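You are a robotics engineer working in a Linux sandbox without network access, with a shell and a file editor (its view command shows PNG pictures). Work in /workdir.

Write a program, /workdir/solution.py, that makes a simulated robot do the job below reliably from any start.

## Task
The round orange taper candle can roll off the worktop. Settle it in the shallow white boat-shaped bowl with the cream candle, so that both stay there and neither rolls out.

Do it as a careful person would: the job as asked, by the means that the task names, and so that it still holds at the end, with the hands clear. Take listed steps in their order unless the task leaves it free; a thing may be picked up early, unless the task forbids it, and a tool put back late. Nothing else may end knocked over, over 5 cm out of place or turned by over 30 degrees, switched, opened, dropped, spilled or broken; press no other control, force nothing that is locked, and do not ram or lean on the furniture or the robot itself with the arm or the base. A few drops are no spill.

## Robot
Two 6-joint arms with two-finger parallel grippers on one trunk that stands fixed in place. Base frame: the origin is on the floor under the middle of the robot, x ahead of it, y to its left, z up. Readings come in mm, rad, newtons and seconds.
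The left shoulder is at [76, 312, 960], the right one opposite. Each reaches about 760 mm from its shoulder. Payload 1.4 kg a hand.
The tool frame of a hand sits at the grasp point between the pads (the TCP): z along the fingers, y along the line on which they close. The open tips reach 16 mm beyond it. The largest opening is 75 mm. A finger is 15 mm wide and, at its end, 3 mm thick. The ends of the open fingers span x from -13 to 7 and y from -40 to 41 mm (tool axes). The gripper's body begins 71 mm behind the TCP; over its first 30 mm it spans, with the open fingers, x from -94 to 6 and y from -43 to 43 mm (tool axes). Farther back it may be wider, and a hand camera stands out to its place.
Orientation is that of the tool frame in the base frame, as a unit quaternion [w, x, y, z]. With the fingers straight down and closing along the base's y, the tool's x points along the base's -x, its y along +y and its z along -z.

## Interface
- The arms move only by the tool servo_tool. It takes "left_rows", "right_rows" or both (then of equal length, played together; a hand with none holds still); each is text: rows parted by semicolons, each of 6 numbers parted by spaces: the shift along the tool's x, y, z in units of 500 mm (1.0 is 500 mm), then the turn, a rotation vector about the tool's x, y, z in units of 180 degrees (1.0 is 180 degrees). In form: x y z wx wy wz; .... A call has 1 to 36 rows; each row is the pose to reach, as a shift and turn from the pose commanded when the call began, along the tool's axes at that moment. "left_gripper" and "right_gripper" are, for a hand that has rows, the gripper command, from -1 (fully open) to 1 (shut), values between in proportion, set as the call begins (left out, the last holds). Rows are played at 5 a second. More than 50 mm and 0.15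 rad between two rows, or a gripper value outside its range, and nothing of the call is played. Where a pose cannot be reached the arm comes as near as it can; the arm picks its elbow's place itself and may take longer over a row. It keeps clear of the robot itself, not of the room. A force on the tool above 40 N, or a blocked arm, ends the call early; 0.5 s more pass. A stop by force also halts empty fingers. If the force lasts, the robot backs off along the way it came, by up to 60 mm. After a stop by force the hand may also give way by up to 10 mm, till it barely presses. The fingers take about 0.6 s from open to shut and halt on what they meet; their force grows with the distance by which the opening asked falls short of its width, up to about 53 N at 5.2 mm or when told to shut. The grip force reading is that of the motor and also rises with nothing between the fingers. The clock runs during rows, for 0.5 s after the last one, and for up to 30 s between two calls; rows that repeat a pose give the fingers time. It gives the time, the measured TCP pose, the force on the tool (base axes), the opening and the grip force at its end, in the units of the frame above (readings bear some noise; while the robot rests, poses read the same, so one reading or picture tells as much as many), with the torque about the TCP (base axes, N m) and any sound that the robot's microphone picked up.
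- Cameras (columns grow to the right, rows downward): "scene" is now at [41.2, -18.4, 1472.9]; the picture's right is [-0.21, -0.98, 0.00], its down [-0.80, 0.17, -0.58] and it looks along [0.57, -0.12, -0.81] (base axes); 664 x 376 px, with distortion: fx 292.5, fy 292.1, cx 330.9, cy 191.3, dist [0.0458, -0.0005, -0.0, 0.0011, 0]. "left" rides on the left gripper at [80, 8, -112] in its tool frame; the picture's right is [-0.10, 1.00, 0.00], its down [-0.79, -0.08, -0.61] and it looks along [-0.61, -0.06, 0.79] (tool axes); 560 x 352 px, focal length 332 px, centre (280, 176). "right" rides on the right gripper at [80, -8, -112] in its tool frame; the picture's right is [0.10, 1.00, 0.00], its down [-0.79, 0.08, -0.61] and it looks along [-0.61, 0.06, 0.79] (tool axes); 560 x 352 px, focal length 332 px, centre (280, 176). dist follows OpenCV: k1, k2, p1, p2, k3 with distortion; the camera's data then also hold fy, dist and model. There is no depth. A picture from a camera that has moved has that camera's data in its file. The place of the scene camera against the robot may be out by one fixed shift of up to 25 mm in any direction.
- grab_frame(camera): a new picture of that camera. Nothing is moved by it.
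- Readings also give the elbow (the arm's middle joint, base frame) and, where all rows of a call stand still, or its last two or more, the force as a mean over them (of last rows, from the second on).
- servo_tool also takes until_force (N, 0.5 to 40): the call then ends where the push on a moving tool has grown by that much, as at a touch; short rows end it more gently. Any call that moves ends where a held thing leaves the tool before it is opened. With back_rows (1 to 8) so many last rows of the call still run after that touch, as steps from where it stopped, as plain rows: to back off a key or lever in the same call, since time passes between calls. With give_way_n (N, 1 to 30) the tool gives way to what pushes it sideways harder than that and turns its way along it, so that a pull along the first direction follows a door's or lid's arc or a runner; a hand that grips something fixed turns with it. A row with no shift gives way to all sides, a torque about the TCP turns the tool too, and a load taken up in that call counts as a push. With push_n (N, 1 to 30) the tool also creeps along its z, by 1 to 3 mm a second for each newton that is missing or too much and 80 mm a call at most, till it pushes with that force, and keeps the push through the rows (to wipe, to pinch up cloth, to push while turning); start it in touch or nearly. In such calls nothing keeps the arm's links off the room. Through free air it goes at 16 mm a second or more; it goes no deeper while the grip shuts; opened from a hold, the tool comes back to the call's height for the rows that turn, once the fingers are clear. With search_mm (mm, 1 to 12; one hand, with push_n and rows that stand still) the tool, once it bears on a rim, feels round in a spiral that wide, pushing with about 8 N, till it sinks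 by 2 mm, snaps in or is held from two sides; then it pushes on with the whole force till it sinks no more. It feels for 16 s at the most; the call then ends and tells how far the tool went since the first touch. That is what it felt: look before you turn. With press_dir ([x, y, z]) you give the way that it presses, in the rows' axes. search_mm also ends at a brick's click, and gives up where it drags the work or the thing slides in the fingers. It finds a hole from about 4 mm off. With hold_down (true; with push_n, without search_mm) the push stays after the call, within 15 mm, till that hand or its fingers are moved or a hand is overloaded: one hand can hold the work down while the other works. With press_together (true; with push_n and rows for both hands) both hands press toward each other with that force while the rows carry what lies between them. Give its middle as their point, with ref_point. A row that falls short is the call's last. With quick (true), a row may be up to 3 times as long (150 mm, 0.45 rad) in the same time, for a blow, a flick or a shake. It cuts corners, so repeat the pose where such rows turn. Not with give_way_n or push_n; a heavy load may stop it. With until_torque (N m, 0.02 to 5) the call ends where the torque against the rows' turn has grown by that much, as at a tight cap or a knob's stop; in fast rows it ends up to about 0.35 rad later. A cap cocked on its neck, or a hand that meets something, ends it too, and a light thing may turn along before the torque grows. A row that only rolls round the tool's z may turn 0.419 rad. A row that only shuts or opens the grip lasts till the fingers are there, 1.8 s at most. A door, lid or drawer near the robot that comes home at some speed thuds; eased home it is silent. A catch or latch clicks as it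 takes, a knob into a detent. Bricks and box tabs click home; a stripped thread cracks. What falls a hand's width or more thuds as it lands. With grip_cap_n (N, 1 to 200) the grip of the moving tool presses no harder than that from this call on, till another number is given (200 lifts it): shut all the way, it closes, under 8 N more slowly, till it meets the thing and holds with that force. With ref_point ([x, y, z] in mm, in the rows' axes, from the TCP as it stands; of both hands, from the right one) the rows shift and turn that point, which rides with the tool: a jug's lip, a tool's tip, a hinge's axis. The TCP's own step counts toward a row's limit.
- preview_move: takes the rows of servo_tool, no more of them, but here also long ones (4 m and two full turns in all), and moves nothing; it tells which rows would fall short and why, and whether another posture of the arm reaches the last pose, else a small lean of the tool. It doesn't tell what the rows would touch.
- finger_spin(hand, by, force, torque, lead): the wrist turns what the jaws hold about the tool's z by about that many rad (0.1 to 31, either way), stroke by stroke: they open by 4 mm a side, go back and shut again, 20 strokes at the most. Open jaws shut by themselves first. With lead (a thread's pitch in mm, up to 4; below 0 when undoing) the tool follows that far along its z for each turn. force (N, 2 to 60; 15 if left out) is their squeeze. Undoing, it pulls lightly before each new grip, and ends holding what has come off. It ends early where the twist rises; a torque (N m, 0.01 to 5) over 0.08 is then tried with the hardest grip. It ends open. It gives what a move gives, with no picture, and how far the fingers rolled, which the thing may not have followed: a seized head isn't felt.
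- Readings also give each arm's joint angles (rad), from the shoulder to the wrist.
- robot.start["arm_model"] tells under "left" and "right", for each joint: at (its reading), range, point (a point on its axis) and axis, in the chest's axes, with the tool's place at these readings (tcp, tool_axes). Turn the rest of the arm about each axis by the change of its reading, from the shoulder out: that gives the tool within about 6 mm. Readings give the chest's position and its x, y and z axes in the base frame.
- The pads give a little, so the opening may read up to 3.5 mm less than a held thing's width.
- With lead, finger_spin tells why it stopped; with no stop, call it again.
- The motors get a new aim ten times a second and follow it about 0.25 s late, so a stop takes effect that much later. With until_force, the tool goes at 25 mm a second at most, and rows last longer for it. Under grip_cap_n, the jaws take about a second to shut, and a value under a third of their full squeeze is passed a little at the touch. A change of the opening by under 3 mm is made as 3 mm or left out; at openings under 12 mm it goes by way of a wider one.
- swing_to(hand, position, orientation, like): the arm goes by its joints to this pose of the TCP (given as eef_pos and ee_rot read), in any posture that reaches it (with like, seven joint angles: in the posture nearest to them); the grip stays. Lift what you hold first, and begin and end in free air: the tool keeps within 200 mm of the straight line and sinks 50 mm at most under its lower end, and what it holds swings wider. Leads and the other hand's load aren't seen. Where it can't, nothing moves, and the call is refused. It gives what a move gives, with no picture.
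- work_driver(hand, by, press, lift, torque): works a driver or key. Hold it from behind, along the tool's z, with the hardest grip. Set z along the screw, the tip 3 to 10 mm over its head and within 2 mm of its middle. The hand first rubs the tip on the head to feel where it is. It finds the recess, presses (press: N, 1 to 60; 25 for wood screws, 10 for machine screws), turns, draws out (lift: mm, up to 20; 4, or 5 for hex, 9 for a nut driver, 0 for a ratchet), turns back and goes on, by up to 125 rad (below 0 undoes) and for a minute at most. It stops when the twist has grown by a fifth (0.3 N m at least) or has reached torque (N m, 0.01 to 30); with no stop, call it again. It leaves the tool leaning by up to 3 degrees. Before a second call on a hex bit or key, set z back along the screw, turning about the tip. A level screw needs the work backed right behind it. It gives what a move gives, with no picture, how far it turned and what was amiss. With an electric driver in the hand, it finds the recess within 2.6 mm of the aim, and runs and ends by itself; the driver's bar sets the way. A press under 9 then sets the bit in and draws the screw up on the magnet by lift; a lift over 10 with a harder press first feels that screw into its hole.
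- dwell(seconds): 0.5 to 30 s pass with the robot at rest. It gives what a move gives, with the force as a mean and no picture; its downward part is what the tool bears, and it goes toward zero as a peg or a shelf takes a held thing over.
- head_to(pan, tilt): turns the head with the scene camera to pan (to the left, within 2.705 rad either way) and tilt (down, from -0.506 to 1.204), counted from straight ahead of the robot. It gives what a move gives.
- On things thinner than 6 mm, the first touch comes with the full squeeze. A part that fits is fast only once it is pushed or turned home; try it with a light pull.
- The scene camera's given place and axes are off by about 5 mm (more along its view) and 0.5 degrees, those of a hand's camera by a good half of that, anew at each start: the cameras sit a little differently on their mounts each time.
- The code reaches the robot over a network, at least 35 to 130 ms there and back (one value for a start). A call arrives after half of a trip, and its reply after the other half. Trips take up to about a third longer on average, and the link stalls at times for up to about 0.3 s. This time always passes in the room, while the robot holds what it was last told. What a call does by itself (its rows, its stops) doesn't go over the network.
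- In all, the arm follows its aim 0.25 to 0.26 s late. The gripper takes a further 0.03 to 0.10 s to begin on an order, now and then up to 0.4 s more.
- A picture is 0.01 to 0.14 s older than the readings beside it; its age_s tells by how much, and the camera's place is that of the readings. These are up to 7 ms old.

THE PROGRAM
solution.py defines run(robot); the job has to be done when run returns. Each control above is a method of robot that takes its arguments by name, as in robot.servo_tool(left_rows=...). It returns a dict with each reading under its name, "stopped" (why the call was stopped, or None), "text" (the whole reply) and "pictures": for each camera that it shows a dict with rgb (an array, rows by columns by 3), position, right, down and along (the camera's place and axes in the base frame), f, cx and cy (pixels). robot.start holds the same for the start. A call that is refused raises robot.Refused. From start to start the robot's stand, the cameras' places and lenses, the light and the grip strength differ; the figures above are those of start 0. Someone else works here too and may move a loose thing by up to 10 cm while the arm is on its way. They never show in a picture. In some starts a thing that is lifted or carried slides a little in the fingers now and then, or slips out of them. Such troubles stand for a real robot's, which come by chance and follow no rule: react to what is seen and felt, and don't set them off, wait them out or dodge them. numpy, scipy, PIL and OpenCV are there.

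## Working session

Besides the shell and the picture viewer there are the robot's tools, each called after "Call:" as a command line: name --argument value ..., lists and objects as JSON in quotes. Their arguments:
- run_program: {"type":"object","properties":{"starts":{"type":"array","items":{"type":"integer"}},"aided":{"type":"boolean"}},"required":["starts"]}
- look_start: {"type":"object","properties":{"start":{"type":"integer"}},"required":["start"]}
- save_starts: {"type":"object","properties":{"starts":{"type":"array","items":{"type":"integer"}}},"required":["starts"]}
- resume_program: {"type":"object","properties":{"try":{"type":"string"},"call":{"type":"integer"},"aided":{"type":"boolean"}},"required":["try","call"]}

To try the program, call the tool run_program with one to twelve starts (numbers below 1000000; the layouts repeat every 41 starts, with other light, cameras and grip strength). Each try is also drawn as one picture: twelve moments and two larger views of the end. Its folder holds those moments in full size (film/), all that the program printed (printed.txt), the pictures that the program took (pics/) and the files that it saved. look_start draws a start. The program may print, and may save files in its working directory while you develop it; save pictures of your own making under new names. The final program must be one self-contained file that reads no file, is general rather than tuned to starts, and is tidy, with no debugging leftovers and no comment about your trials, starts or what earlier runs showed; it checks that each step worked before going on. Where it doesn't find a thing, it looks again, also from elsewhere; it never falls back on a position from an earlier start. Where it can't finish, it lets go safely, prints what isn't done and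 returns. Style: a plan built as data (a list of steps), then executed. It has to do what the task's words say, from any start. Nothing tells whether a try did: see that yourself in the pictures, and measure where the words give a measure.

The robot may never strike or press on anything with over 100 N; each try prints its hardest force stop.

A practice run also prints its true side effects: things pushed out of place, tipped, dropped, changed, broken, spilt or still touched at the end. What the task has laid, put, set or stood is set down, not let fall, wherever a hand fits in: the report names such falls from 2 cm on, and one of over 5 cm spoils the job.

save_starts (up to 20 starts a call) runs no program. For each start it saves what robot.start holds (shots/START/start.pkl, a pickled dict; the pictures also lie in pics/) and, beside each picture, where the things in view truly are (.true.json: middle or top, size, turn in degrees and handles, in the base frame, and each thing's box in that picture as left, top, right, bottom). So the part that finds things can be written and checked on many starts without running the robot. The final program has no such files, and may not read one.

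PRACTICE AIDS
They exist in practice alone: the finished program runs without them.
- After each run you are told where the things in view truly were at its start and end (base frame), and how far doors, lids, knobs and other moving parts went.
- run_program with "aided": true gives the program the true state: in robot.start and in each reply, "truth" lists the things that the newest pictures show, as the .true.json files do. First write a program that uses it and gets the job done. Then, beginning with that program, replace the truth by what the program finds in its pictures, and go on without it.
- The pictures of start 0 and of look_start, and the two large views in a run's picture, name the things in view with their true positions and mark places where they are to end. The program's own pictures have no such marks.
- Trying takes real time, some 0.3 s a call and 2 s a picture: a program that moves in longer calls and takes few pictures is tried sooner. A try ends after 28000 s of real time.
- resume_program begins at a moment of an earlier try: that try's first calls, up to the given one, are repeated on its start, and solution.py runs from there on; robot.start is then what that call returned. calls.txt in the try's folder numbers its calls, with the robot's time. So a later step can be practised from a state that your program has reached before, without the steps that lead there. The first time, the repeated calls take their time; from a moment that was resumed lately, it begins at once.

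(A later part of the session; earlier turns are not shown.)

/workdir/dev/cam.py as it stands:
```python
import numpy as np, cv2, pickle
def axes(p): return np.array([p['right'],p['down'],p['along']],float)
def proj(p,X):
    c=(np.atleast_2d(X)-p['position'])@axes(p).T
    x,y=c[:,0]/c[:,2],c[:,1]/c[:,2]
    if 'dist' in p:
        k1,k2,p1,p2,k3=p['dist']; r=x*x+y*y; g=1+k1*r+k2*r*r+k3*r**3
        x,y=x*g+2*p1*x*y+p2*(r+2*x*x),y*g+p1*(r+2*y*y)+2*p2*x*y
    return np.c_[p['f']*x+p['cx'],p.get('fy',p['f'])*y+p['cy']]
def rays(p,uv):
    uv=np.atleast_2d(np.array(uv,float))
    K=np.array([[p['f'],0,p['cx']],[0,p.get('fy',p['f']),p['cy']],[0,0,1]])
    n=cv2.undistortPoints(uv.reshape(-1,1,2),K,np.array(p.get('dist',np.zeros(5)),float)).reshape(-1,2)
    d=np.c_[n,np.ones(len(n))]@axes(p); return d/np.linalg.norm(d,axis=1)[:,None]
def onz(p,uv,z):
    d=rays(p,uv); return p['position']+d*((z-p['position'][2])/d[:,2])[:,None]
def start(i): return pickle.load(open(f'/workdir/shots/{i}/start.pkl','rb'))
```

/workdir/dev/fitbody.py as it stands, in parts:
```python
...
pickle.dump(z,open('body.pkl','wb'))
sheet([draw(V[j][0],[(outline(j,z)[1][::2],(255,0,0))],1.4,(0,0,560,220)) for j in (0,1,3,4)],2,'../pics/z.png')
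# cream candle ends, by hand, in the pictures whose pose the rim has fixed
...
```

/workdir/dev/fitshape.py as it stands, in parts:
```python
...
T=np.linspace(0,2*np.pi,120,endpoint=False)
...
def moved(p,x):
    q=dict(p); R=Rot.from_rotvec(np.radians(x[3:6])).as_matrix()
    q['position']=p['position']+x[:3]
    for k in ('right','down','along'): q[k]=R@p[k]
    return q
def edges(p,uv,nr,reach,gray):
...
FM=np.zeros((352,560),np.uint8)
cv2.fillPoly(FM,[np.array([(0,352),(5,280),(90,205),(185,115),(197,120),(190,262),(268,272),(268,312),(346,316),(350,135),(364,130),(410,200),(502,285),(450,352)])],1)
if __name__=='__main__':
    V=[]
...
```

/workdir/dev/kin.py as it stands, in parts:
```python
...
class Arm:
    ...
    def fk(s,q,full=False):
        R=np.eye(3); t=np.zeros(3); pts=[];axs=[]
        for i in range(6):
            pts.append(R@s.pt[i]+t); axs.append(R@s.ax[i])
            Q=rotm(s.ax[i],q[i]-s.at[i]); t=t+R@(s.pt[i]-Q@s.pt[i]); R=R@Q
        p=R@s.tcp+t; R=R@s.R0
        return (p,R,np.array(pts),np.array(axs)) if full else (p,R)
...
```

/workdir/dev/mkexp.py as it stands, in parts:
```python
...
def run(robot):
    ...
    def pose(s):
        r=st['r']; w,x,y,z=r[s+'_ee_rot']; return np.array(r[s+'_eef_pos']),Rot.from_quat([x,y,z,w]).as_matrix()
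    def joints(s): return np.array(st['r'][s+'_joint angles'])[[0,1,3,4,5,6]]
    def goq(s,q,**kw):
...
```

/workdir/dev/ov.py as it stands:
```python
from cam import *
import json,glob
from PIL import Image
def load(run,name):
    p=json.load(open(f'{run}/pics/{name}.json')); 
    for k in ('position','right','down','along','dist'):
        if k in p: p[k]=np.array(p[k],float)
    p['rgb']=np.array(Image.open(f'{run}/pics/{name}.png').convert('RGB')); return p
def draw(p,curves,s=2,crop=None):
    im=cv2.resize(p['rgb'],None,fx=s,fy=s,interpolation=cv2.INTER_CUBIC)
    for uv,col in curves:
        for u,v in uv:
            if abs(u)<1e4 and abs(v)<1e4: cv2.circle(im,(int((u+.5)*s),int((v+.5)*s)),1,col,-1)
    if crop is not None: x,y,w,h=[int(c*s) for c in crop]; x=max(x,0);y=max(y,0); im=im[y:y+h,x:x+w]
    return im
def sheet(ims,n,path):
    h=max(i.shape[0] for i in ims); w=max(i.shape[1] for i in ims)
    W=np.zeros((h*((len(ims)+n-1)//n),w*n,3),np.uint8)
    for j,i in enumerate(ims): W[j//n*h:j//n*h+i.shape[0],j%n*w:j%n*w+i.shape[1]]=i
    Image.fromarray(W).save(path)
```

Call:
run_program --starts '[0]' --aided true

```text
start 0: the program ran to its end; ended at 204 s after 83 calls; force stops 0; side effects: none; picture: runs/004_start0/film.png
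truly, at the start (base frame, mm): taper candle middle [425.0, 149.0, 929.0], turned -90.0 degrees; boat-shaped fruit bowl middle [585.0, -108.0, 967.0], turned -128.0 degrees; taper candle middle [534.0, -130.0, 986.0], turned -85.0 degrees
truly, at the end (base frame, mm): taper candle middle [425.0, 149.0, 929.0], turned -90.0 degrees; boat-shaped fruit bowl middle [585.0, -108.0, 967.0], turned -128.0 degrees; taper candle middle [534.0, -130.0, 986.0], turned -85.0 degrees; potted fern middle [679.0, 129.0, 1096.0], turned -90.0 degrees; ribbed plant pot middle [710.0, 83.0, 995.0], turned -90.0 degrees
  0.7 -0.2]
right [-0.01 -0.01 -0.    0.   -0.02 -0.  ] None [ 0.1 -0.1 -0.8]
right [-0.    0.02  0.01 -0.01  0.   -0.01] None [ 0.2 -0.2  0.1]
right [ 0.    0.01 -0.02  0.01 -0.01  0.  ] None [-0.2  0.6 -0.3]
right [ 0.01 -0.    0.02 -0.    0.02 -0.  ] None [-0.2  0.  -0.4]
right [-0.   -0.01  0.01 -0.   -0.01  0.  ] None [-0.  -0.5  0.3]
right [ 0.01 -0.    0.01 -0.02  0.01  0.02] None [ 0.4  0.3 -0.2]
right [-0.01 -0.01  0.01  0.01 -0.02 -0.01] None [-0.  -0.2 -0.1]
right [ 0.    0.   -0.02  0.    0.    0.02] None [ 0.3 -0.1  0. ]
right [-0.01 -0.01  0.01 -0.02 -0.02 -0.  ] None [-0.4  0.2  0.2]
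right [ 0.    0.01 -0.01  0.01 -0.    0.  ] None [ 0.3 -0.3 -0.5]
right [ 0.02  0.01 -0.01  0.01  0.02  0.  ] None [ 0.1 -0.1  0.4]
right [-0.    0.03 -0.04  0.02  0.   -0.02] None [ 0.1 -0.2  0. ]
right [-0.01 -0.02  0.03 -0.01 -0.02  0.01] None [-0.   0.   0.4]
right [ 0.   -0.01  0.01 -0.01  0.01  0.  ] None [-0.1  0.3 -0.3]
right [-0.    0.01 -0.    0.01  0.   -0.02] None [-0.4  0.3 -0.1]
right [ 0.   -0.01  0.   -0.   -0.    0.  ] None [ 0.1 -0.3  0.1]
right [-0.01  0.01 -0.02  0.01 -0.01  0.  ] None [ 0.  -0.2 -0.1]
right [ 0.01 -0.02  0.02 -0.02  0.01  0.01] None [ 0.2 -0.2 -0.5]
right [-0.01  0.01 -0.01  0.01 -0.01 -0.01] None [ 0.   0.1 -0.1]
right [ 0.   -0.01  0.02 -0.01  0.01  0.02] None [0.1 0.6 0.4]
right [ 0.    0.02 -0.   -0.01  0.   -0.  ] None [ 0.1 -0.4 -0.1]
right [ 0.    0.   -0.01  0.03 -0.01  0.01] None [ 0.3  0.4 -0. ]
right [ 0.   -0.   -0.   -0.01  0.02 -0.01] None [-0.4  0.2  0.2]
right [-0.01  0.02 -0.01  0.   -0.01 -0.  ] None [ 0.4  0.3 -0.1]
-1 74.9 0.0
-0.5 56.0 0.0
0 38.1 0.0
0.5 18.9 0.1
1 0.0 41.3
right [ 0.01 -0.    0.    0.    0.01  0.  ] None [ 0.2 -0.1 -0.4]
left [-0.01  0.01  0.    0.01 -0.   -0.01] None [ 0.1 -0.3  0.3]
left [ 0.02 -0.01  0.   -0.    0.02  0.01] None [ 0.3 -0.  -0.3]
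left [ 0.    0.01 -0.03  0.01  0.01 -0.  ] None [-0.2 -0.2 -0.1]
left [ 0.01  0.04 -0.04  0.03  0.01 -0.02] None [-0.1 -0.6  0.4]
left [-0.   -0.01 -0.    0.01 -0.01 -0.  ] None [ 0.1  0.5 -0.4]
left [-0.01 -0.01  0.01  0.   -0.    0.01] None [-0.1 -0.3  0. ]
left [ 0.01  0.02 -0.   -0.01  0.01 -0.01] None [-0.3 -0.3 -0.2]
left [ 0.01 -0.01 -0.    0.    0.    0.02] None [ 0.1 -0.2 -0.2]
left [ 0.    0.02 -0.    0.    0.   -0.  ] None [ 0.1 -0.3 -0.4]
left [ 0.   -0.02  0.02 -0.02  0.   -0.  ] None [-0.  -0.7 -0.3]
left [-0.01  0.01 -0.01 -0.01 -0.02 -0.02] None [ 0.   0.  -0.9]
left [ 0.   -0.02  0.02 -0.    0.01  0.01] None [ 0.1 -0.2  0.1]
```

```bash
cd /workdir/dev; python3 - <<E
from ov import *
L=pickle.load(open('../runs/004_start0/log.pkl','rb'))
ims=[cv2.resize(l[1]['rgb'],None,fx=.55,fy=.55,interpolation=cv2.INTER_AREA) for l in L]
for j,i in enumerate(ims): cv2.putText(i,str(j),(5,185),0,.6,(255,255,0),2)
sheet(ims[:36],6,'../pics/z.png'); print(len(L))
E
```

```text
37
```

View /workdir/pics/z.png

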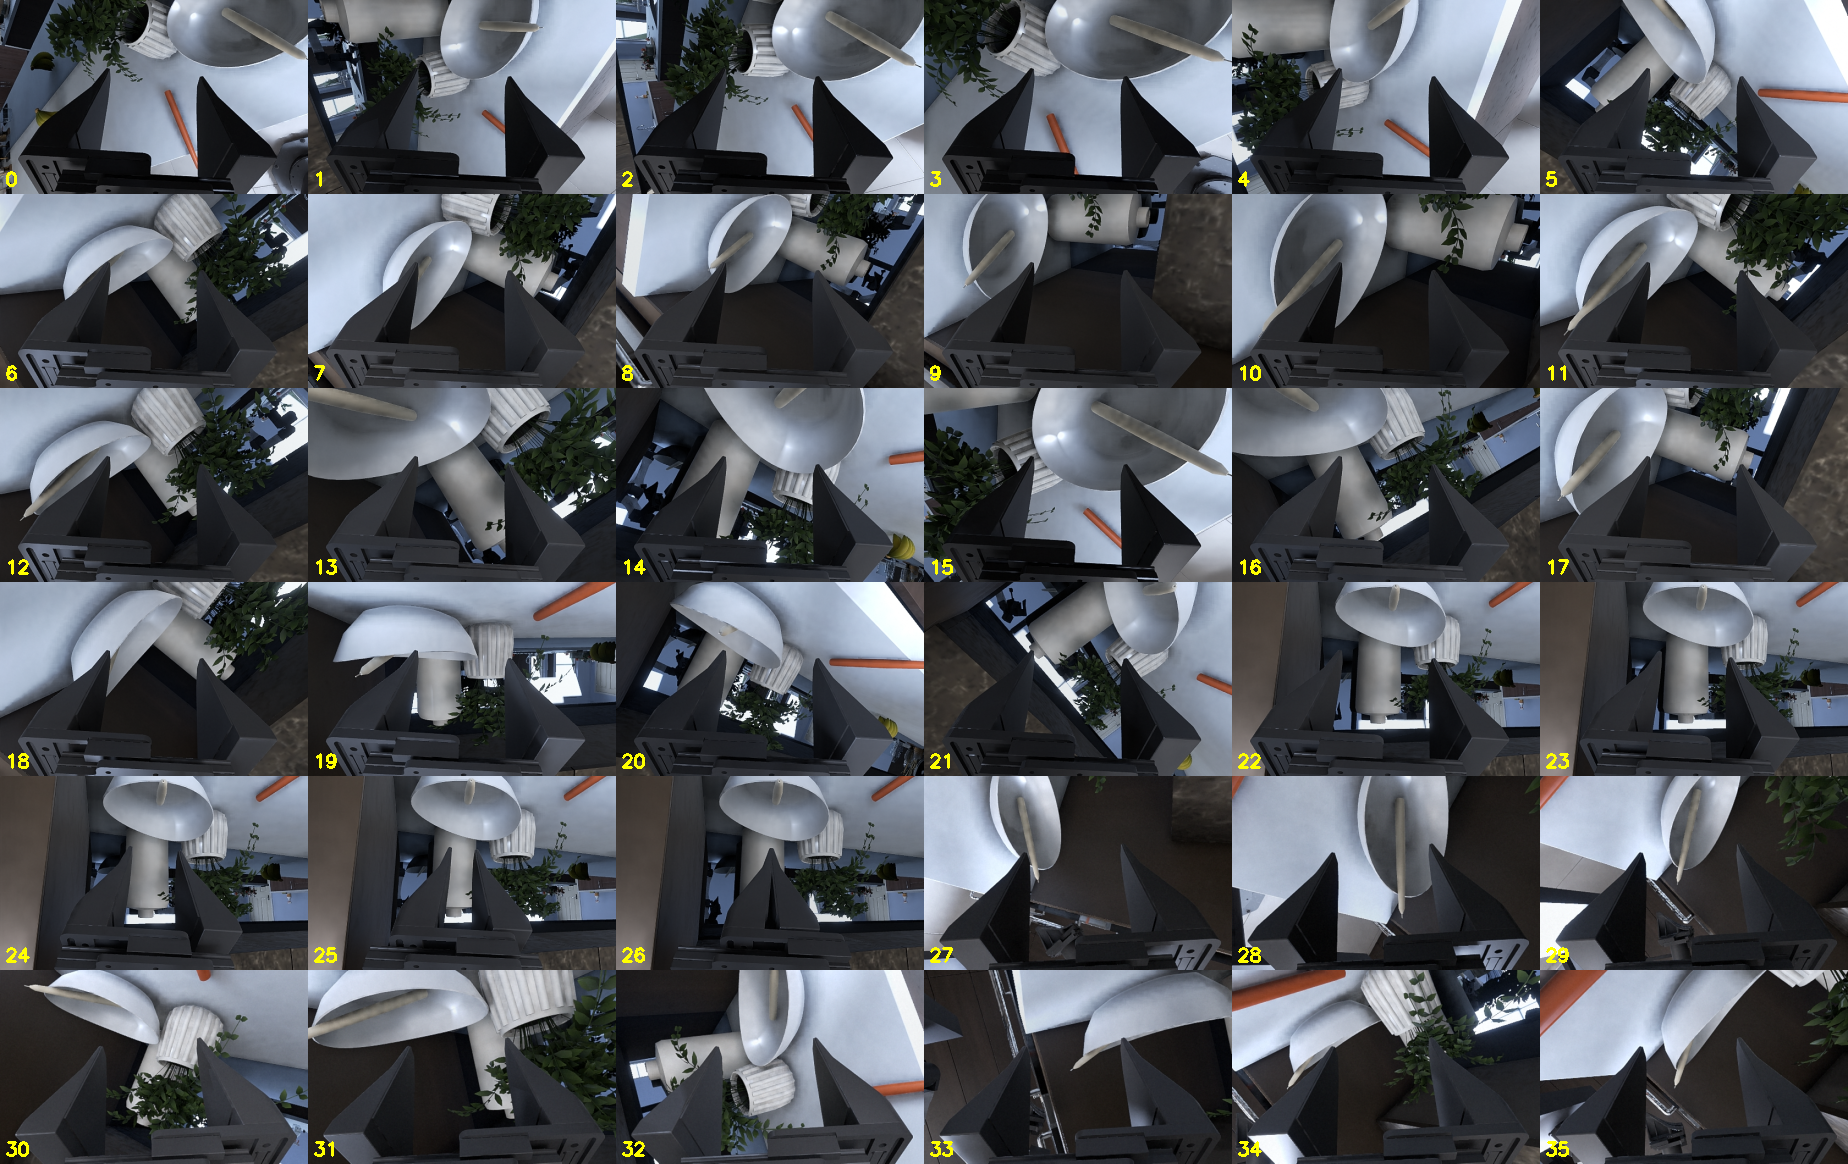

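```bash
cd /workdir/dev; cat > ba.py <<'E'
from fitshape import *
from scipy.sparse import lil_matrix
L=pickle.load(open('../runs/004_start0/log.pkl','rb'))
C=np.array([585,-108,920.])
idx=[j for j in range(37) if j not in (23,24,25,26)]
V=[]
for j in idx:
    cam,p,r=L[j]; V.append(dict(j=j,p=p,tcp=np.array(r[cam+'_eef_pos']),cam=cam,r=r,mask=FM if cam=='right' else FM[:,::-1]))
def mv(v,x):
    p=v['p']; q=dict(p); R=Rot.from_rotvec(np.radians(x[3:6])).as_matrix()
    q['position']=v['tcp']+x[:3]+R@(p['position']-v['tcp'])
    for k in ('right','down','along'): q[k]=R@p[k]
    return q
# shape vector
SS=np.array([0,10,30,60,100,140,180,210,222,230.])
names='a b k h dz yaw e d4 du dv  r0a r0b pa qa pb qb  caz ct cu cv cz  ox oy oz oaz ot'.split()
s0=np.r_[155.5,109,0,93,12,0,0,0,0,0, .25,.25,2.2,2,2.2,2, 198,24,534,-130,986, 425,149,929,180,-1.5, [8.5,9.3,10,10,9.5,8.7,7.6,6.5,6,2]]
sg=np.r_[1,1,.03,.5,10,.5,.03,3,1,1, .2,.2,1,1,1,1, 5,.4,.5,.5,.5, .5,.5,.5,.5,.5, np.full(10,2)]
def rimL(s,t):
    a,b,k,h,dz,yaw,e,d4,du,dv=s[:10]; g=1+k*np.sin(2*t)**2
    return np.c_[a*np.cos(t)*g,b*np.sin(t)*g*(1+e*np.cos(t)),h-dz*np.sin(t)**2+d4*np.sin(2*t)**2]
def W(s,P): return Rot.from_euler('z',52+s[5],degrees=True).apply(P+[s[8],s[9],0])+C
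HH=np.array([0,.02,.05,.1,.17,.25,.35,.47,.6,.75,.88])
def prof(r0,p,q,h): return r0+(1-r0)*(1-(1-h)**p)**(1/q)
def bodyL(s,t=np.linspace(0,2*np.pi,72,endpoint=False)):
    R=rimL(s,t)
    return np.concatenate([R*[prof(s[10],s[12],s[13],h),prof(s[11],s[14],s[15],h),h] for h in HH]+[R])
def cand(s,k):
    if k==0: az,el,c=s[16],s[17],s[18:21]
    else: az,el,c=s[24],s[25],s[21:24]
    az,el=np.radians([az,el]); d=np.array([np.cos(az)*np.cos(el),np.sin(az)*np.cos(el),np.sin(el)])
    return c-120*d,d
SA=np.arange(3,229,5.)
def candpts(s,k,cp):
    f,d=cand(s,k); A=f+SA[:,None]*d; r=np.interp(SA,SS,s[26:36])
    n=np.cross(d,A-cp); n/=np.linalg.norm(n,axis=1)[:,None]
    m=np.cross(n[0],d); m=m*np.sign(m@(f-cp))*np.sign(d@(cp-f))
    cap=np.array([f+s[26]*(np.cos(a)*m+np.sin(a)*n[0]) for a in np.linspace(-.7,.7,5)])
    return A+n*r[:,None],A-n*r[:,None],cap
def opennorm(uv):
    t=np.gradient(uv,axis=0); t/=np.linalg.norm(t,axis=1)[:,None]+1e-9; return np.c_[t[:,1],-t[:,0]]
def curves(s,q):
    return [W(s,rimL(s,T))]+list(candpts(s,0,q['position']))+list(candpts(s,1,q['position']))
def visible(v,q,P,uv):
    ok=((P-q['position'])@q['along']>40)&(uv[:,0]>3)&(uv[:,1]>3)&(uv[:,0]<556)&(uv[:,1]<348)
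    i=np.clip(uv.round(),0,[559,351]).astype(int); return ok&(v['mask'][i[:,1],i[:,0]]==0)
def hidden(s,q,P,k):
    # points inside the bowl that the wall hides
    Lc=Rot.from_euler('z',-52,degrees=True).apply(q['position']-C); LP=Rot.from_euler('z',-52,degrees=True).apply(P-C)
    f=np.linspace(.01,1,120)[None,:,None]; Q=LP[:,None]*(1-f)+Lc*f
    rho=np.hypot(Q[...,0]/155,Q[...,1]/109); zr=93-12*(Q[...,1]/109/np.maximum(rho,1e-3))**2
    return np.any((np.abs(rho-1)<.06)&(Q[...,2]<zr-4),1)
def sil(s,q):
    P=W(s,bodyL(s)); uv=proj(q,P); h=cv2.convexHull(uv.astype(np.float32),returnPoints=False)[:,0]; pts=[];nr=[]
    for a,b in zip(h,np.roll(h,-1)):
        if max(a,b)>=len(P)-72: continue
        d=uv[b]-uv[a]; Ln=np.linalg.norm(d); n=np.array([d[1],-d[0]])/Ln
        if n@(uv[a]-uv.mean(0))<0: n=-n
        for f in np.arange(.5,Ln,6)/Ln: pts.append(uv[a]+f*d); nr.append(n)
    return np.array(pts).reshape(-1,2),np.array(nr).reshape(-1,2)
if __name__=='__main__':
    s=s0.copy(); X=np.zeros((len(V),6)); rng=np.random.default_rng(0)
    for v,x in zip(V,X):
        rgb=v['p']['rgb'].astype(float); v['g']=gaussian_filter(rgb.mean(2)/128,.6); v['gc']=gaussian_filter((rgb[...,0]-rgb[...,2])/100,.6)
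        g=gaussian_filter(np.log(rgb.mean(2)+10),1.2); gy,gx=np.gradient(g); cy,cx=np.gradient(gaussian_filter(v['gc'],1))
        cs=curves(s,v['p']); P=np.concatenate(cs); nr=np.concatenate([opennorm(proj(v['p'],c)) for c in cs]); isrim=np.arange(len(P))<120
        def score(x):
            q=mv(v,x); uv=proj(q,P); ok=visible(v,q,P,uv); i=np.clip(uv.round(),0,[559,351]).astype(int); a=(i[:,1],i[:,0])
            e=np.where(isrim,np.minimum(np.abs(gx[a]*nr[:,0]+gy[a]*nr[:,1])/.04,1),.6*np.minimum(np.abs(cx[a]*nr[:,0]+cy[a]*nr[:,1])/.04,1))
            return (e*ok).sum()-.3*((x/[5,5,5,3,3,3])**2).sum()
        pop=rng.normal(size=(1500,6))*[3,3,3,2,2,2]
        for k in range(7):
            sc=np.array([score(y) for y in pop]); el=pop[np.argsort(-sc)[:15]]
            pop=np.r_[el,el[rng.integers(0,15,400)]+rng.normal(size=(400,6))*np.array([3,3,3,1,1,1])*.7**k]
        x[:]=el[0]
    for reach in (5,4,3,2.5,2,2):
        for v,x in zip(V,X):
            q=mv(v,x); D=[]
            for k,c in enumerate(curves(s,q)):
                uv=proj(q,c); nr=opennorm(uv); e,ok=edges(q,uv,nr,reach,v['g'] if k==0 else v['gc']); ok&=visible(v,q,c,uv)
                if k<4: ok&=~hidden(s,q,c,k)
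                D.append((e,nr,ok))
            v['D']=D; uv,nr=sil(s,q); v['S']=None
            if len(uv):
                e,ok=edges(q,uv,nr,reach*1.5,v['g']); i=np.clip(uv.round(),0,[559,351]).astype(int); ok&=v['mask'][i[:,1],i[:,0]]==0; v['S']=(e[ok],nr[ok])
        def resv(v,s,x):
            q=mv(v,x); out=[((proj(q,c[ok])-e[ok])*nr[ok]).sum(1) for c,(e,nr,ok) in zip(curves(s,q),v['D']) if ok.any()]
            if v['S'] is not None and len(v['S'][0]): e,nr=v['S']; out.append(.6*((proj(q,W(s,bodyL(s)))@nr.T).max(0)-(e*nr).sum(1)))
            return np.r_[np.arcsinh(np.concatenate(out)/.5)*.7,x/[6,6,6,3,3,3]]
        ns=len(s)
        for _ in range(3):
            H=np.zeros((ns+X.size,)*2); b=np.zeros(ns+X.size); H[:ns,:ns]=np.diag(9/sg**2); b[:ns]=9*(s-s0)/sg**2; cost=0
            for j,(v,x) in enumerate(zip(V,X)):
                z=np.r_[s,x]; h=np.r_[sg,np.ones(6)]*1e-3; r=resv(v,s,x); cost+=r@r
                J=np.array([(resv(v,(z+h*e)[:ns],(z+h*e)[ns:])-r)/(h@e) for e in np.eye(len(z))]).T
                ii=np.r_[np.arange(ns),ns+6*j+np.arange(6)]; H[np.ix_(ii,ii)]+=J.T@J; b[ii]+=J.T@r
            d=-.7*np.linalg.solve(H,b); s=s+d[:ns]; X=X+d[ns:].reshape(-1,6)
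        print(cost)
    print(dict(zip(names,s.round(2).tolist())),s[26:])
    for v,x in zip(V,X): print(v['j'],x,np.array(v['r'][v['cam']+'_joint angles']))
    pickle.dump((s,X),open('ba.pkl','wb'))
    ims=[]
    for v,x in zip(V,X):
        if v['j'] in (3,12,19,20,28,30,33,34,15):
            q=mv(v,x); ims.append(draw(q,[(proj(q,c),(255,0,0)) for c in curves(s,q)]+[(sil(s,q)[0],(0,255,0))],1.15,(0,0,560,280)))
    sheet(ims,3,'../pics/z.png')
E
time python3 ba.py
```

```text
7692.184687246169
6037.219703218583
4768.090800045647
4154.956999389102
3657.456632555953
3609.802756511425
{'a': 154.39, 'b': 108.13, 'k': -0.01, 'h': 94.0, 'dz': 11.76, 'yaw': 0.41, 'e': 0.01, 'd4': 0.71, 'du': 2.08, 'dv': -1.44, 'r0a': 0.27, 'r0b': 0.36, 'pa': 1.4, 'qa': 2.85, 'pb': 1.17, 'qb': 2.96, 'caz': 199.17, 'ct': 24.07, 'cu': 533.4, 'cv': -130.21, 'cz': 984.75, 'ox': 425.03, 'oy': 148.93, 'oz': 929.1, 'oaz': 180.11, 'ot': -1.46} [9.02 9.47 9.59 9.45 9.21 8.96 7.67 6.32 5.82 4.24]
0 [-0.12 13.48 -2.66  6.63  0.46 -1.92] [ 0.82  0.34  0.    0.6   1.43  2.06 -1.82]
1 [ 2.74 23.84  8.3   5.04 -0.75 -0.22] [ 0.78  0.09  0.    1.01  1.43  2.19 -1.18]
2 [ 2.53 -1.39 -0.71 10.58  0.24 -2.53] [ 0.6   0.15  0.    1.04  1.13  1.87 -1.67]
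3 [-10.44   8.79   0.39   5.6   -1.93   0.96] [ 0.85  0.27  0.    1.26  0.98  2.26 -1.81]
4 [ 4.03 13.19 18.55  6.83  0.92  0.38] [ 0.98  0.18  0.    1.24  1.4   2.39 -0.78]
5 [-12.31   0.13 -11.24   8.16  -3.86   1.34] [1.   0.13 0.   1.35 1.27 2.38 0.01]
6 [-3.08 -0.64 16.75  2.84 -7.41  1.66] [1.04 0.1  0.   1.35 1.11 2.26 1.5 ]
7 [-16.13   6.35  10.94   8.43  -3.36  -0.13] [0.85 0.01 0.   1.32 1.04 2.05 1.8 ]
8 [-14.37   2.37  11.89   8.26  -4.11  -0.38] [ 0.67 -0.18  0.    1.19  1.37  1.82  1.63]
9 [ 4.32  8.06 15.98  7.86 -3.24 -1.73] [ 0.52 -0.02  0.    0.97  1.25  1.79  1.87]
10 [-3.55 12.17  0.79  2.55 -3.48 -2.05] [0.49 0.29 0.   0.96 1.11 1.79 1.85]
11 [-1.32 -3.78 -7.    1.04  1.99 -1.16] [0.8  0.47 0.   0.74 1.26 2.15 1.67]
12 [-15.61   1.42  -0.42   9.11  -2.92   0.12] [1.04 0.61 0.   0.61 1.38 2.35 1.56]
13 [ 2.21 13.14 10.69  1.9  -4.9  -3.68] [0.34 0.66 0.   0.43 1.45 1.45 0.74]
14 [ 0.49  6.23  4.2   7.08 -2.09 -2.  ] [ 0.4   0.53  0.    0.69  1.32  1.7  -0.4 ]
15 [-12.49   2.08  -6.99   8.3   -3.54  -3.19] [ 0.46  0.62  0.    0.51  1.44  1.71 -1.54]
16 [-11.46   1.31   9.28   4.82  -5.08  -0.77] [0.29 0.16 0.   1.16 1.07 1.26 0.38]
17 [-4.68  9.61 11.7   3.52 -3.11 -2.23] [ 0.51 -0.25  0.    1.76  0.55  1.68  1.45]
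18 [-9.66  2.48 13.4   8.84 -3.35  0.69] [ 0.89 -0.19  0.    2.05  0.37  2.25  1.41]
19 [  7.12 -10.85  -4.35  -3.69   5.3   -0.17] [ 0.97 -0.15  0.    2.    0.58  2.25  0.57]
20 [-1.44  1.09  6.44 -0.65  1.3   3.08] [ 0.83 -0.36  0.    1.98  0.85  2.11 -0.07]
21 [ 7.1   5.68 11.98 -4.73 -2.5   5.8 ] [ 0.69 -0.32  0.    1.72  0.77  2.23 -0.72]
22 [-6.53  7.46 11.81  6.35 -5.21 -2.93] [ 0.29 -0.08  0.    1.19  1.4   1.59 -0.01]
27 [  0.69 -11.62  -6.41   2.27  -1.25   1.08] [ 0.69 -0.08  0.    1.08  1.04  1.67 -1.59]
28 [ 4.28 -9.1  -2.24  2.54 -0.59 -0.74] [ 0.6   0.37  0.    0.89  1.19  1.57 -1.68]
29 [ 8.7  -8.53 -6.05  1.94 -0.57 -0.63] [ 0.14  0.34  0.    0.8   1.36  0.95 -1.68]
30 [ 0.22 -7.18 -7.73  2.61 -0.7   0.83] [-0.01  0.02  0.    1.31  1.21  0.95 -0.06]
31 [11.89  1.09 -5.76  2.4  -0.46 -0.51] [ 0.52  0.27  0.    1.12  0.91  1.6  -0.1 ]
32 [ 13.9    4.5  -15.65   1.72  -0.66  -1.4 ] [ 0.42 -0.26  0.    1.7   0.76  1.17  1.64]
33 [-1.85 23.04 -3.66  2.2  -1.88  0.44] [ 0.38 -0.21  0.    2.12  0.38  0.94 -0.65]
34 [ 12.16 -11.79  -1.46   2.23  -0.65   0.3 ] [-0.22 -0.3   0.    2.19  0.21  0.76 -0.86]
35 [ 0.08 20.76  2.68  2.59 -1.38  2.41] [ 0.13  0.02  0.    1.98  0.21  0.73 -1.3 ]
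36 [ 4.47  5.58 -3.11  2.57 -0.62 -0.43] [ 0.84 -0.35  0.    2.11  0.44  1.98  0.5 ]
real	0m29.283s
user	0m36.648s
sys	0m0.332s
```

View /workdir/pics/z.png

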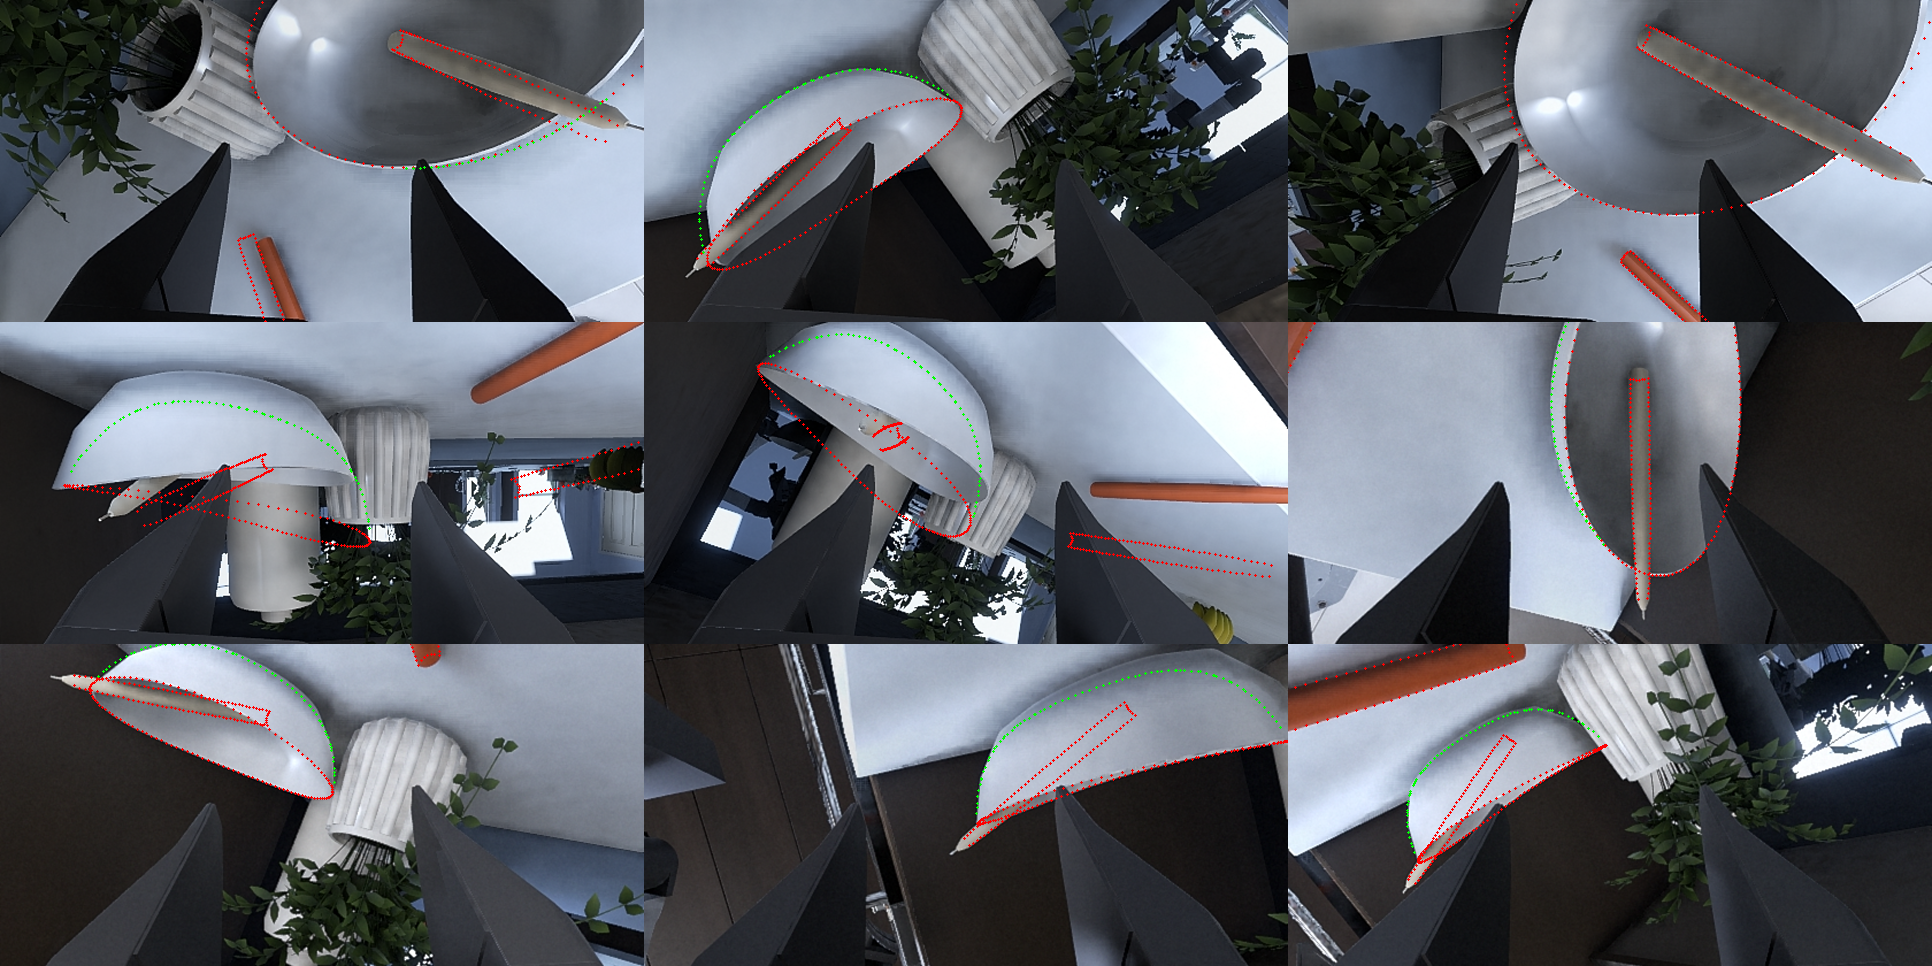

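```bash
cd /workdir/dev; python3 - <<E
s=open('ba.py').read()
s=s.replace("SS=np.array([0,10,30,60,100,140,180,210,222,230.])","SS=np.array([0,10,30,60,100,140,180,210,229,240.])")
s=s.replace("SA=np.arange(3,229,5.)","SA=np.arange(3,239,5.)")
s=s.replace("m=m*np.sign(m@(f-cp))*np.sign(d@(cp-f))","m=-m*np.sign(m@(f-cp))*np.sign(d@(cp-f))")
s=s.replace("((x/[5,5,5,3,3,3])**2).sum()","(((x-x0)/[6,6,6,2,2,2])**2).sum()")
s=s.replace("        pop=rng.normal(size=(1500,6))*[3,3,3,2,2,2]","        x0=np.array([-5,4,4,8,-3,-1.]) if v['cam']=='right' else np.array([3,-5,-5,2.4,-.7,0])\n        pop=x0+rng.normal(size=(3000,6))*[5,5,5,1.3,1.3,1.3]")
s=s.replace("x/[6,6,6,3,3,3]]","x/[8,8,8,8,8,8]]")
open('ba.py','w').write(s)
E
time python3 ba.py
```

```text
5495.017701097521
4248.091592608267
3470.9482844475533
3078.912228445654
2688.6627500460654
2582.321697505352
{'a': 154.35, 'b': 107.26, 'k': -0.01, 'h': 94.96, 'dz': 11.72, 'yaw': 0.55, 'e': 0.0, 'd4': 0.89, 'du': 1.8, 'dv': -0.11, 'r0a': 0.32, 'r0b': 0.47, 'pa': 1.43, 'qa': 2.53, 'pb': 0.94, 'qb': 2.69, 'caz': 198.91, 'ct': 24.35, 'cu': 533.52, 'cv': -130.01, 'cz': 984.4, 'ox': 425.3, 'oy': 148.6, 'oz': 928.58, 'oaz': 180.33, 'ot': -1.33} [9.81 9.85 9.97 9.69 9.49 9.24 7.85 6.55 5.67 2.1 ]
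0 [-15.91   3.83  12.32   9.13  -2.43  -2.04] [ 0.82  0.34  0.    0.6   1.43  2.06 -1.82]
1 [-13.04  10.06   6.45   9.    -3.34  -1.99] [ 0.78  0.09  0.    1.01  1.43  2.19 -1.18]
2 [-15.91   3.26  10.74   8.63  -4.14  -1.73] [ 0.6   0.15  0.    1.04  1.13  1.87 -1.67]
3 [-16.91   3.04   8.19   9.47  -3.36  -2.17] [ 0.85  0.27  0.    1.26  0.98  2.26 -1.81]
4 [-18.54  12.23  -1.74   9.26  -3.09  -2.94] [ 0.98  0.18  0.    1.24  1.4   2.39 -0.78]
5 [-17.96  19.09  -1.34   9.18  -2.99  -3.21] [1.   0.13 0.   1.35 1.27 2.38 0.01]
6 [-17.92   8.7    8.83   9.18  -2.24  -0.74] [1.04 0.1  0.   1.35 1.11 2.26 1.5 ]
7 [-15.28  13.07  16.83   8.45  -2.77  -1.61] [0.85 0.01 0.   1.32 1.04 2.05 1.8 ]
8 [-13.68   6.4   17.01   8.38  -3.54  -1.26] [ 0.67 -0.18  0.    1.19  1.37  1.82  1.63]
9 [12.93 19.81 40.43  7.18 -0.04 -4.35] [ 0.52 -0.02  0.    0.97  1.25  1.79  1.87]
10 [ 7.18 15.28 28.54  6.54 -1.08 -5.16] [0.49 0.29 0.   0.96 1.11 1.79 1.85]
11 [-14.44  10.45  14.71   8.55  -3.5   -1.79] [0.8  0.47 0.   0.74 1.26 2.15 1.67]
12 [-22.25   5.79   6.99   9.48  -2.39  -0.13] [1.04 0.61 0.   0.61 1.38 2.35 1.56]
13 [-14.06   2.17  20.08   6.53  -7.72  -1.56] [0.34 0.66 0.   0.43 1.45 1.45 0.74]
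14 [-8.38  6.36  7.    6.53 -4.73 -2.91] [ 0.4   0.53  0.    0.69  1.32  1.7  -0.4 ]
15 [-16.27   1.49   1.3    7.32  -5.06  -3.33] [ 0.46  0.62  0.    0.51  1.44  1.71 -1.54]
16 [-9.2   2.91 12.7   5.05 -4.34 -1.33] [0.29 0.16 0.   1.16 1.07 1.26 0.38]
17 [-13.52   8.22  21.5    6.21  -3.88  -0.38] [ 0.51 -0.25  0.    1.76  0.55  1.68  1.45]
18 [-16.76   8.79  18.18   8.85  -2.98  -0.65] [ 0.89 -0.19  0.    2.05  0.37  2.25  1.41]
19 [-18.63  17.45  10.33   9.56  -2.39  -2.5 ] [ 0.97 -0.15  0.    2.    0.58  2.25  0.57]
20 [-19.2   16.85   8.51   9.12  -3.19  -2.53] [ 0.83 -0.36  0.    1.98  0.85  2.11 -0.07]
21 [-14.78   8.9    7.26   9.23  -4.66  -0.39] [ 0.69 -0.32  0.    1.72  0.77  2.23 -0.72]
22 [-4.48  8.   11.76  6.18 -5.19 -2.61] [ 0.29 -0.08  0.    1.19  1.4   1.59 -0.01]
27 [  3.47 -11.1   -6.32   2.18  -0.9    0.71] [ 0.69 -0.08  0.    1.08  1.04  1.67 -1.59]
28 [ 5.32 -9.19 -2.11  2.46 -0.26 -1.05] [ 0.6   0.37  0.    0.89  1.19  1.57 -1.68]
29 [ 9.55 -8.67 -5.06  2.01 -0.37 -0.89] [ 0.14  0.34  0.    0.8   1.36  0.95 -1.68]
30 [ 6.33 -2.72 -5.83  2.63 -0.48 -0.43] [-0.01  0.02  0.    1.31  1.21  0.95 -0.06]
31 [ 4.38 -5.04 -4.3   2.85 -0.75  0.8 ] [ 0.52  0.27  0.    1.12  0.91  1.6  -0.1 ]
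32 [  9.24   0.8  -12.87   2.21  -0.67  -0.9 ] [ 0.42 -0.26  0.    1.7   0.76  1.17  1.64]
33 [-6.49 32.7  -2.25  2.42 -2.04  0.58] [ 0.38 -0.21  0.    2.12  0.38  0.94 -0.65]
34 [ 5.16 -6.86  0.38  2.28 -0.62  0.85] [-0.22 -0.3   0.    2.19  0.21  0.76 -0.86]
35 [ 5.45 -6.53 -1.24  1.97 -1.35  1.02] [ 0.13  0.02  0.    1.98  0.21  0.73 -1.3 ]
36 [ 7.37  5.39 -2.08  2.83 -0.74 -0.77] [ 0.84 -0.35  0.    2.11  0.44  1.98  0.5 ]
real	0m31.359s
user	0m42.440s
sys	0m0.139s
```

View /workdir/pics/z.png

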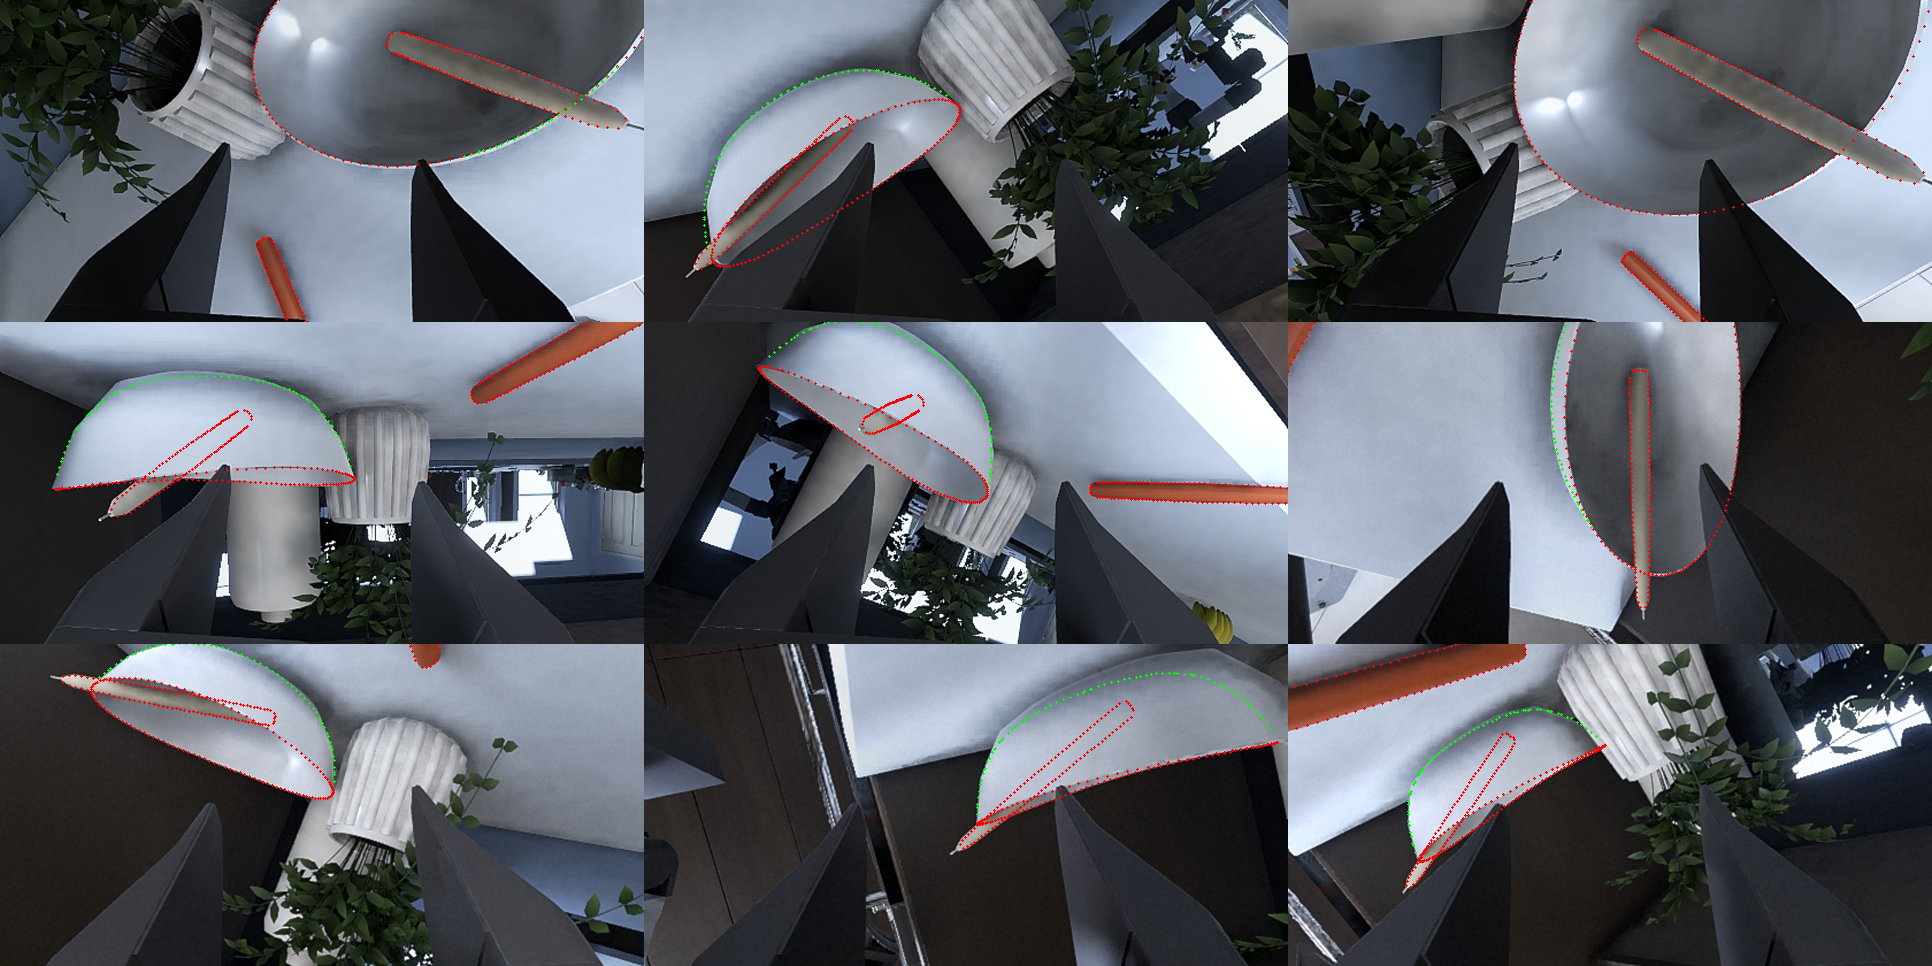

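```bash
cd /workdir/dev; cat > jo.py <<'E'
from ba import *
from kin import Arm
s,X=pickle.load(open('ba.pkl','rb')); st=start(0)
for side in ('right','left'):
    A=Arm(st,side); use=[(v,x) for v,x in zip(V,X) if v['cam']==side and v['j'] not in (9,10,13,33)]
    def res(z,show=False):
        out=[]
        for v,x in use:
            q=np.array(v['r'][side+'_joint angles'])[[0,1,3,4,5,6]]; p0,R0=A.fk(q); p1,R1=A.fk(q+np.radians(z[:6]))
            cp=R0.T@(v['p']['position']-p0); cR=R0.T@axes(v['p']).T
            pos=p1+R1@(cp+z[6:9]); Rc=R1@Rot.from_rotvec(np.radians(z[9:12])).as_matrix()@cR
            m=mv(v,x); dr=Rot.from_matrix(axes(m).T@Rc.T).as_rotvec()
            e=m['position']-pos+np.cross(dr,C+[0,0,60]-pos)
            if show: print(v['j'],e,np.degrees(dr), 'tcp err',p1-p0)
            out+=[e/3,np.degrees(dr)/.7]
        return np.concatenate(out+[z[:6]/5,z[6:9]/2,z[9:12]/.3])
    r=least_squares(res,np.zeros(12),loss='soft_l1'); print(side,r.x); res(r.x,True)
    print('sd',np.sqrt(np.diag(np.linalg.inv(r.jac.T@r.jac))))
h=np.array([0,.05,.1,.2,.3,.4,.5,.6,.8]); print(h*93,prof(s[10],s[12],s[13],h)*155,prof(s[11],s[14],s[15],h)*108)
for k in (0,1):
    f,d=cand(s,k); print(Rot.from_euler('z',-52.5,degrees=True).apply([f-C,f+240*d-C]))
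E
python3 jo.py
```

```text
right [  0.41  -3.09   4.99  -7.59  -1.48   5.25   1.61   1.16 -14.82   0.    -0.16  -0.04]
0 [-3.36  0.01 -5.12] [ 0.17 -0.2  -0.47] tcp err [-0.09  8.11  9.54]
1 [-1.67  1.51 -1.42] [ 0.11  0.08 -0.03] tcp err [ 0.71 10.22 -0.97]
2 [ 0.68  2.   -2.02] [ 0.54 -0.98 -0.22] tcp err [-0.15  8.    7.25]
3 [-0.89 -0.07 -2.08] [ 0.21 -0.34 -0.49] tcp err [-3.1   4.37  2.15]
4 [-4.01 -1.03 -1.39] [-0.18 -0.06 -0.64] tcp err [-2.22  9.   -8.98]
5 [-4.46 -1.68 -0.87] [-0.34 -0.12 -1.05] tcp err [-0.96 13.7  -7.7 ]
6 [-0.58 -0.12 -3.24] [-0.34 -0.85  1.27] tcp err [-0.05 14.02  7.5 ]
7 [-1.02  3.39 -1.94] [-0.46 -0.81  0.12] tcp err [ 0.56 10.42 13.17]
8 [-2.55  3.6  -0.45] [ 0.48 -1.09  0.84] tcp err [ 4.74 11.91 12.14]
11 [ -4.53  -5.09 -10.4 ] [-0.27 -0.46  0.19] tcp err [ 3.78 14.46 17.2 ]
12 [ -3.45  -7.2  -12.91] [-0.22 -0.6   1.76] tcp err [ 1.76 17.59 14.03]
14 [ -3.79  -7.39 -11.58] [-0.01 -0.52 -0.18] tcp err [ 7.73 15.64  9.04]
15 [ -8.15  -4.92 -18.93] [ 0.56 -1.31 -0.55] tcp err [ 5.86 11.9  10.83]
16 [ 2.76 -2.4  -2.87] [-0.57 -1.71  0.66] tcp err [ 3.45 11.91 10.94]
17 [7.11 0.96 5.35] [-1.41 -1.06  0.09] tcp err [-3.72  6.66 13.85]
18 [1.36 1.21 5.53] [-0.7  -0.58  0.13] tcp err [-3.44  7.4   9.23]
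19 [-3.77  1.13  4.45] [ 0.02 -0.36 -0.97] tcp err [-2.27 12.45  0.33]
20 [-5.78  1.41  8.88] [ 0.15 -0.48 -0.61] tcp err [ 0.37 14.09 -6.02]
21 [ 1.6  -0.17  8.44] [ 0.23 -0.53 -0.03] tcp err [ 0.07 10.11 -2.89]
22 [ 0.36 -2.53  1.83] [ 0.22 -0.88  0.08] tcp err [ 8.95 13.7   3.68]
sd [0.26 0.52 0.76 0.62 0.3  0.39 1.38 1.41 2.48 0.16 0.16 0.3 ]
left [ 0.69  1.34 -0.74  0.19  1.64 -1.79 -3.04  1.04  2.3  -0.34  0.   -0.04]
27 [ 0.34 -0.33 -4.38] [-0.02  0.07  0.78] tcp err [ 4.87 -4.18 -2.24]
28 [-0.74 -0.16  1.88] [ 0.27  0.69 -0.02] tcp err [ 3.67 -4.16 -4.84]
29 [ 1.04 -2.66  0.01] [ 0.07  0.39 -0.13] tcp err [ 5.98 -1.82 -6.67]
30 [-0.73 -2.11  1.05] [ 0.19 -0.28  0.34] tcp err [ 5.49  1.08 -6.45]
31 [ 0.51 -0.01  0.41] [ 0.16 -0.17  1.19] tcp err [ 3.93 -1.8  -5.78]
32 [ 1.11 -0.05 -2.55] [-0.13 -0.1  -0.49] tcp err [ 4.88 -2.7  -6.12]
34 [ 0.1  -4.75  0.62] [ 0.34 -0.39  0.47] tcp err [ 5.93  1.52 -4.03]
35 [3.48 0.5  1.99] [ 0.27 -0.42  0.91] tcp err [ 5.54 -1.7  -5.81]
36 [-1.39  1.97 -0.68] [ 0.01 -0.05 -0.71] tcp err [ 2.61 -0.69 -2.2 ]
sd [0.27 0.54 0.78 0.57 0.33 0.43 1.88 1.66 2.2  0.21 0.2  0.3 ]
[ 0.    4.65  9.3  18.6  27.9  37.2  46.5  55.8  74.4 ] [ 50.23  86.99  98.37 112.98 123.16 131.06 137.48 142.79 150.74] [ 50.76  69.11  74.52  81.55  86.62  90.73  94.26  97.4  102.92]
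[[  42.27  -33.03   14.92]
 [-139.87   87.92  113.88]]
[[179.93 188.15  11.37]
 [ 32.77 377.66   5.8 ]]
```

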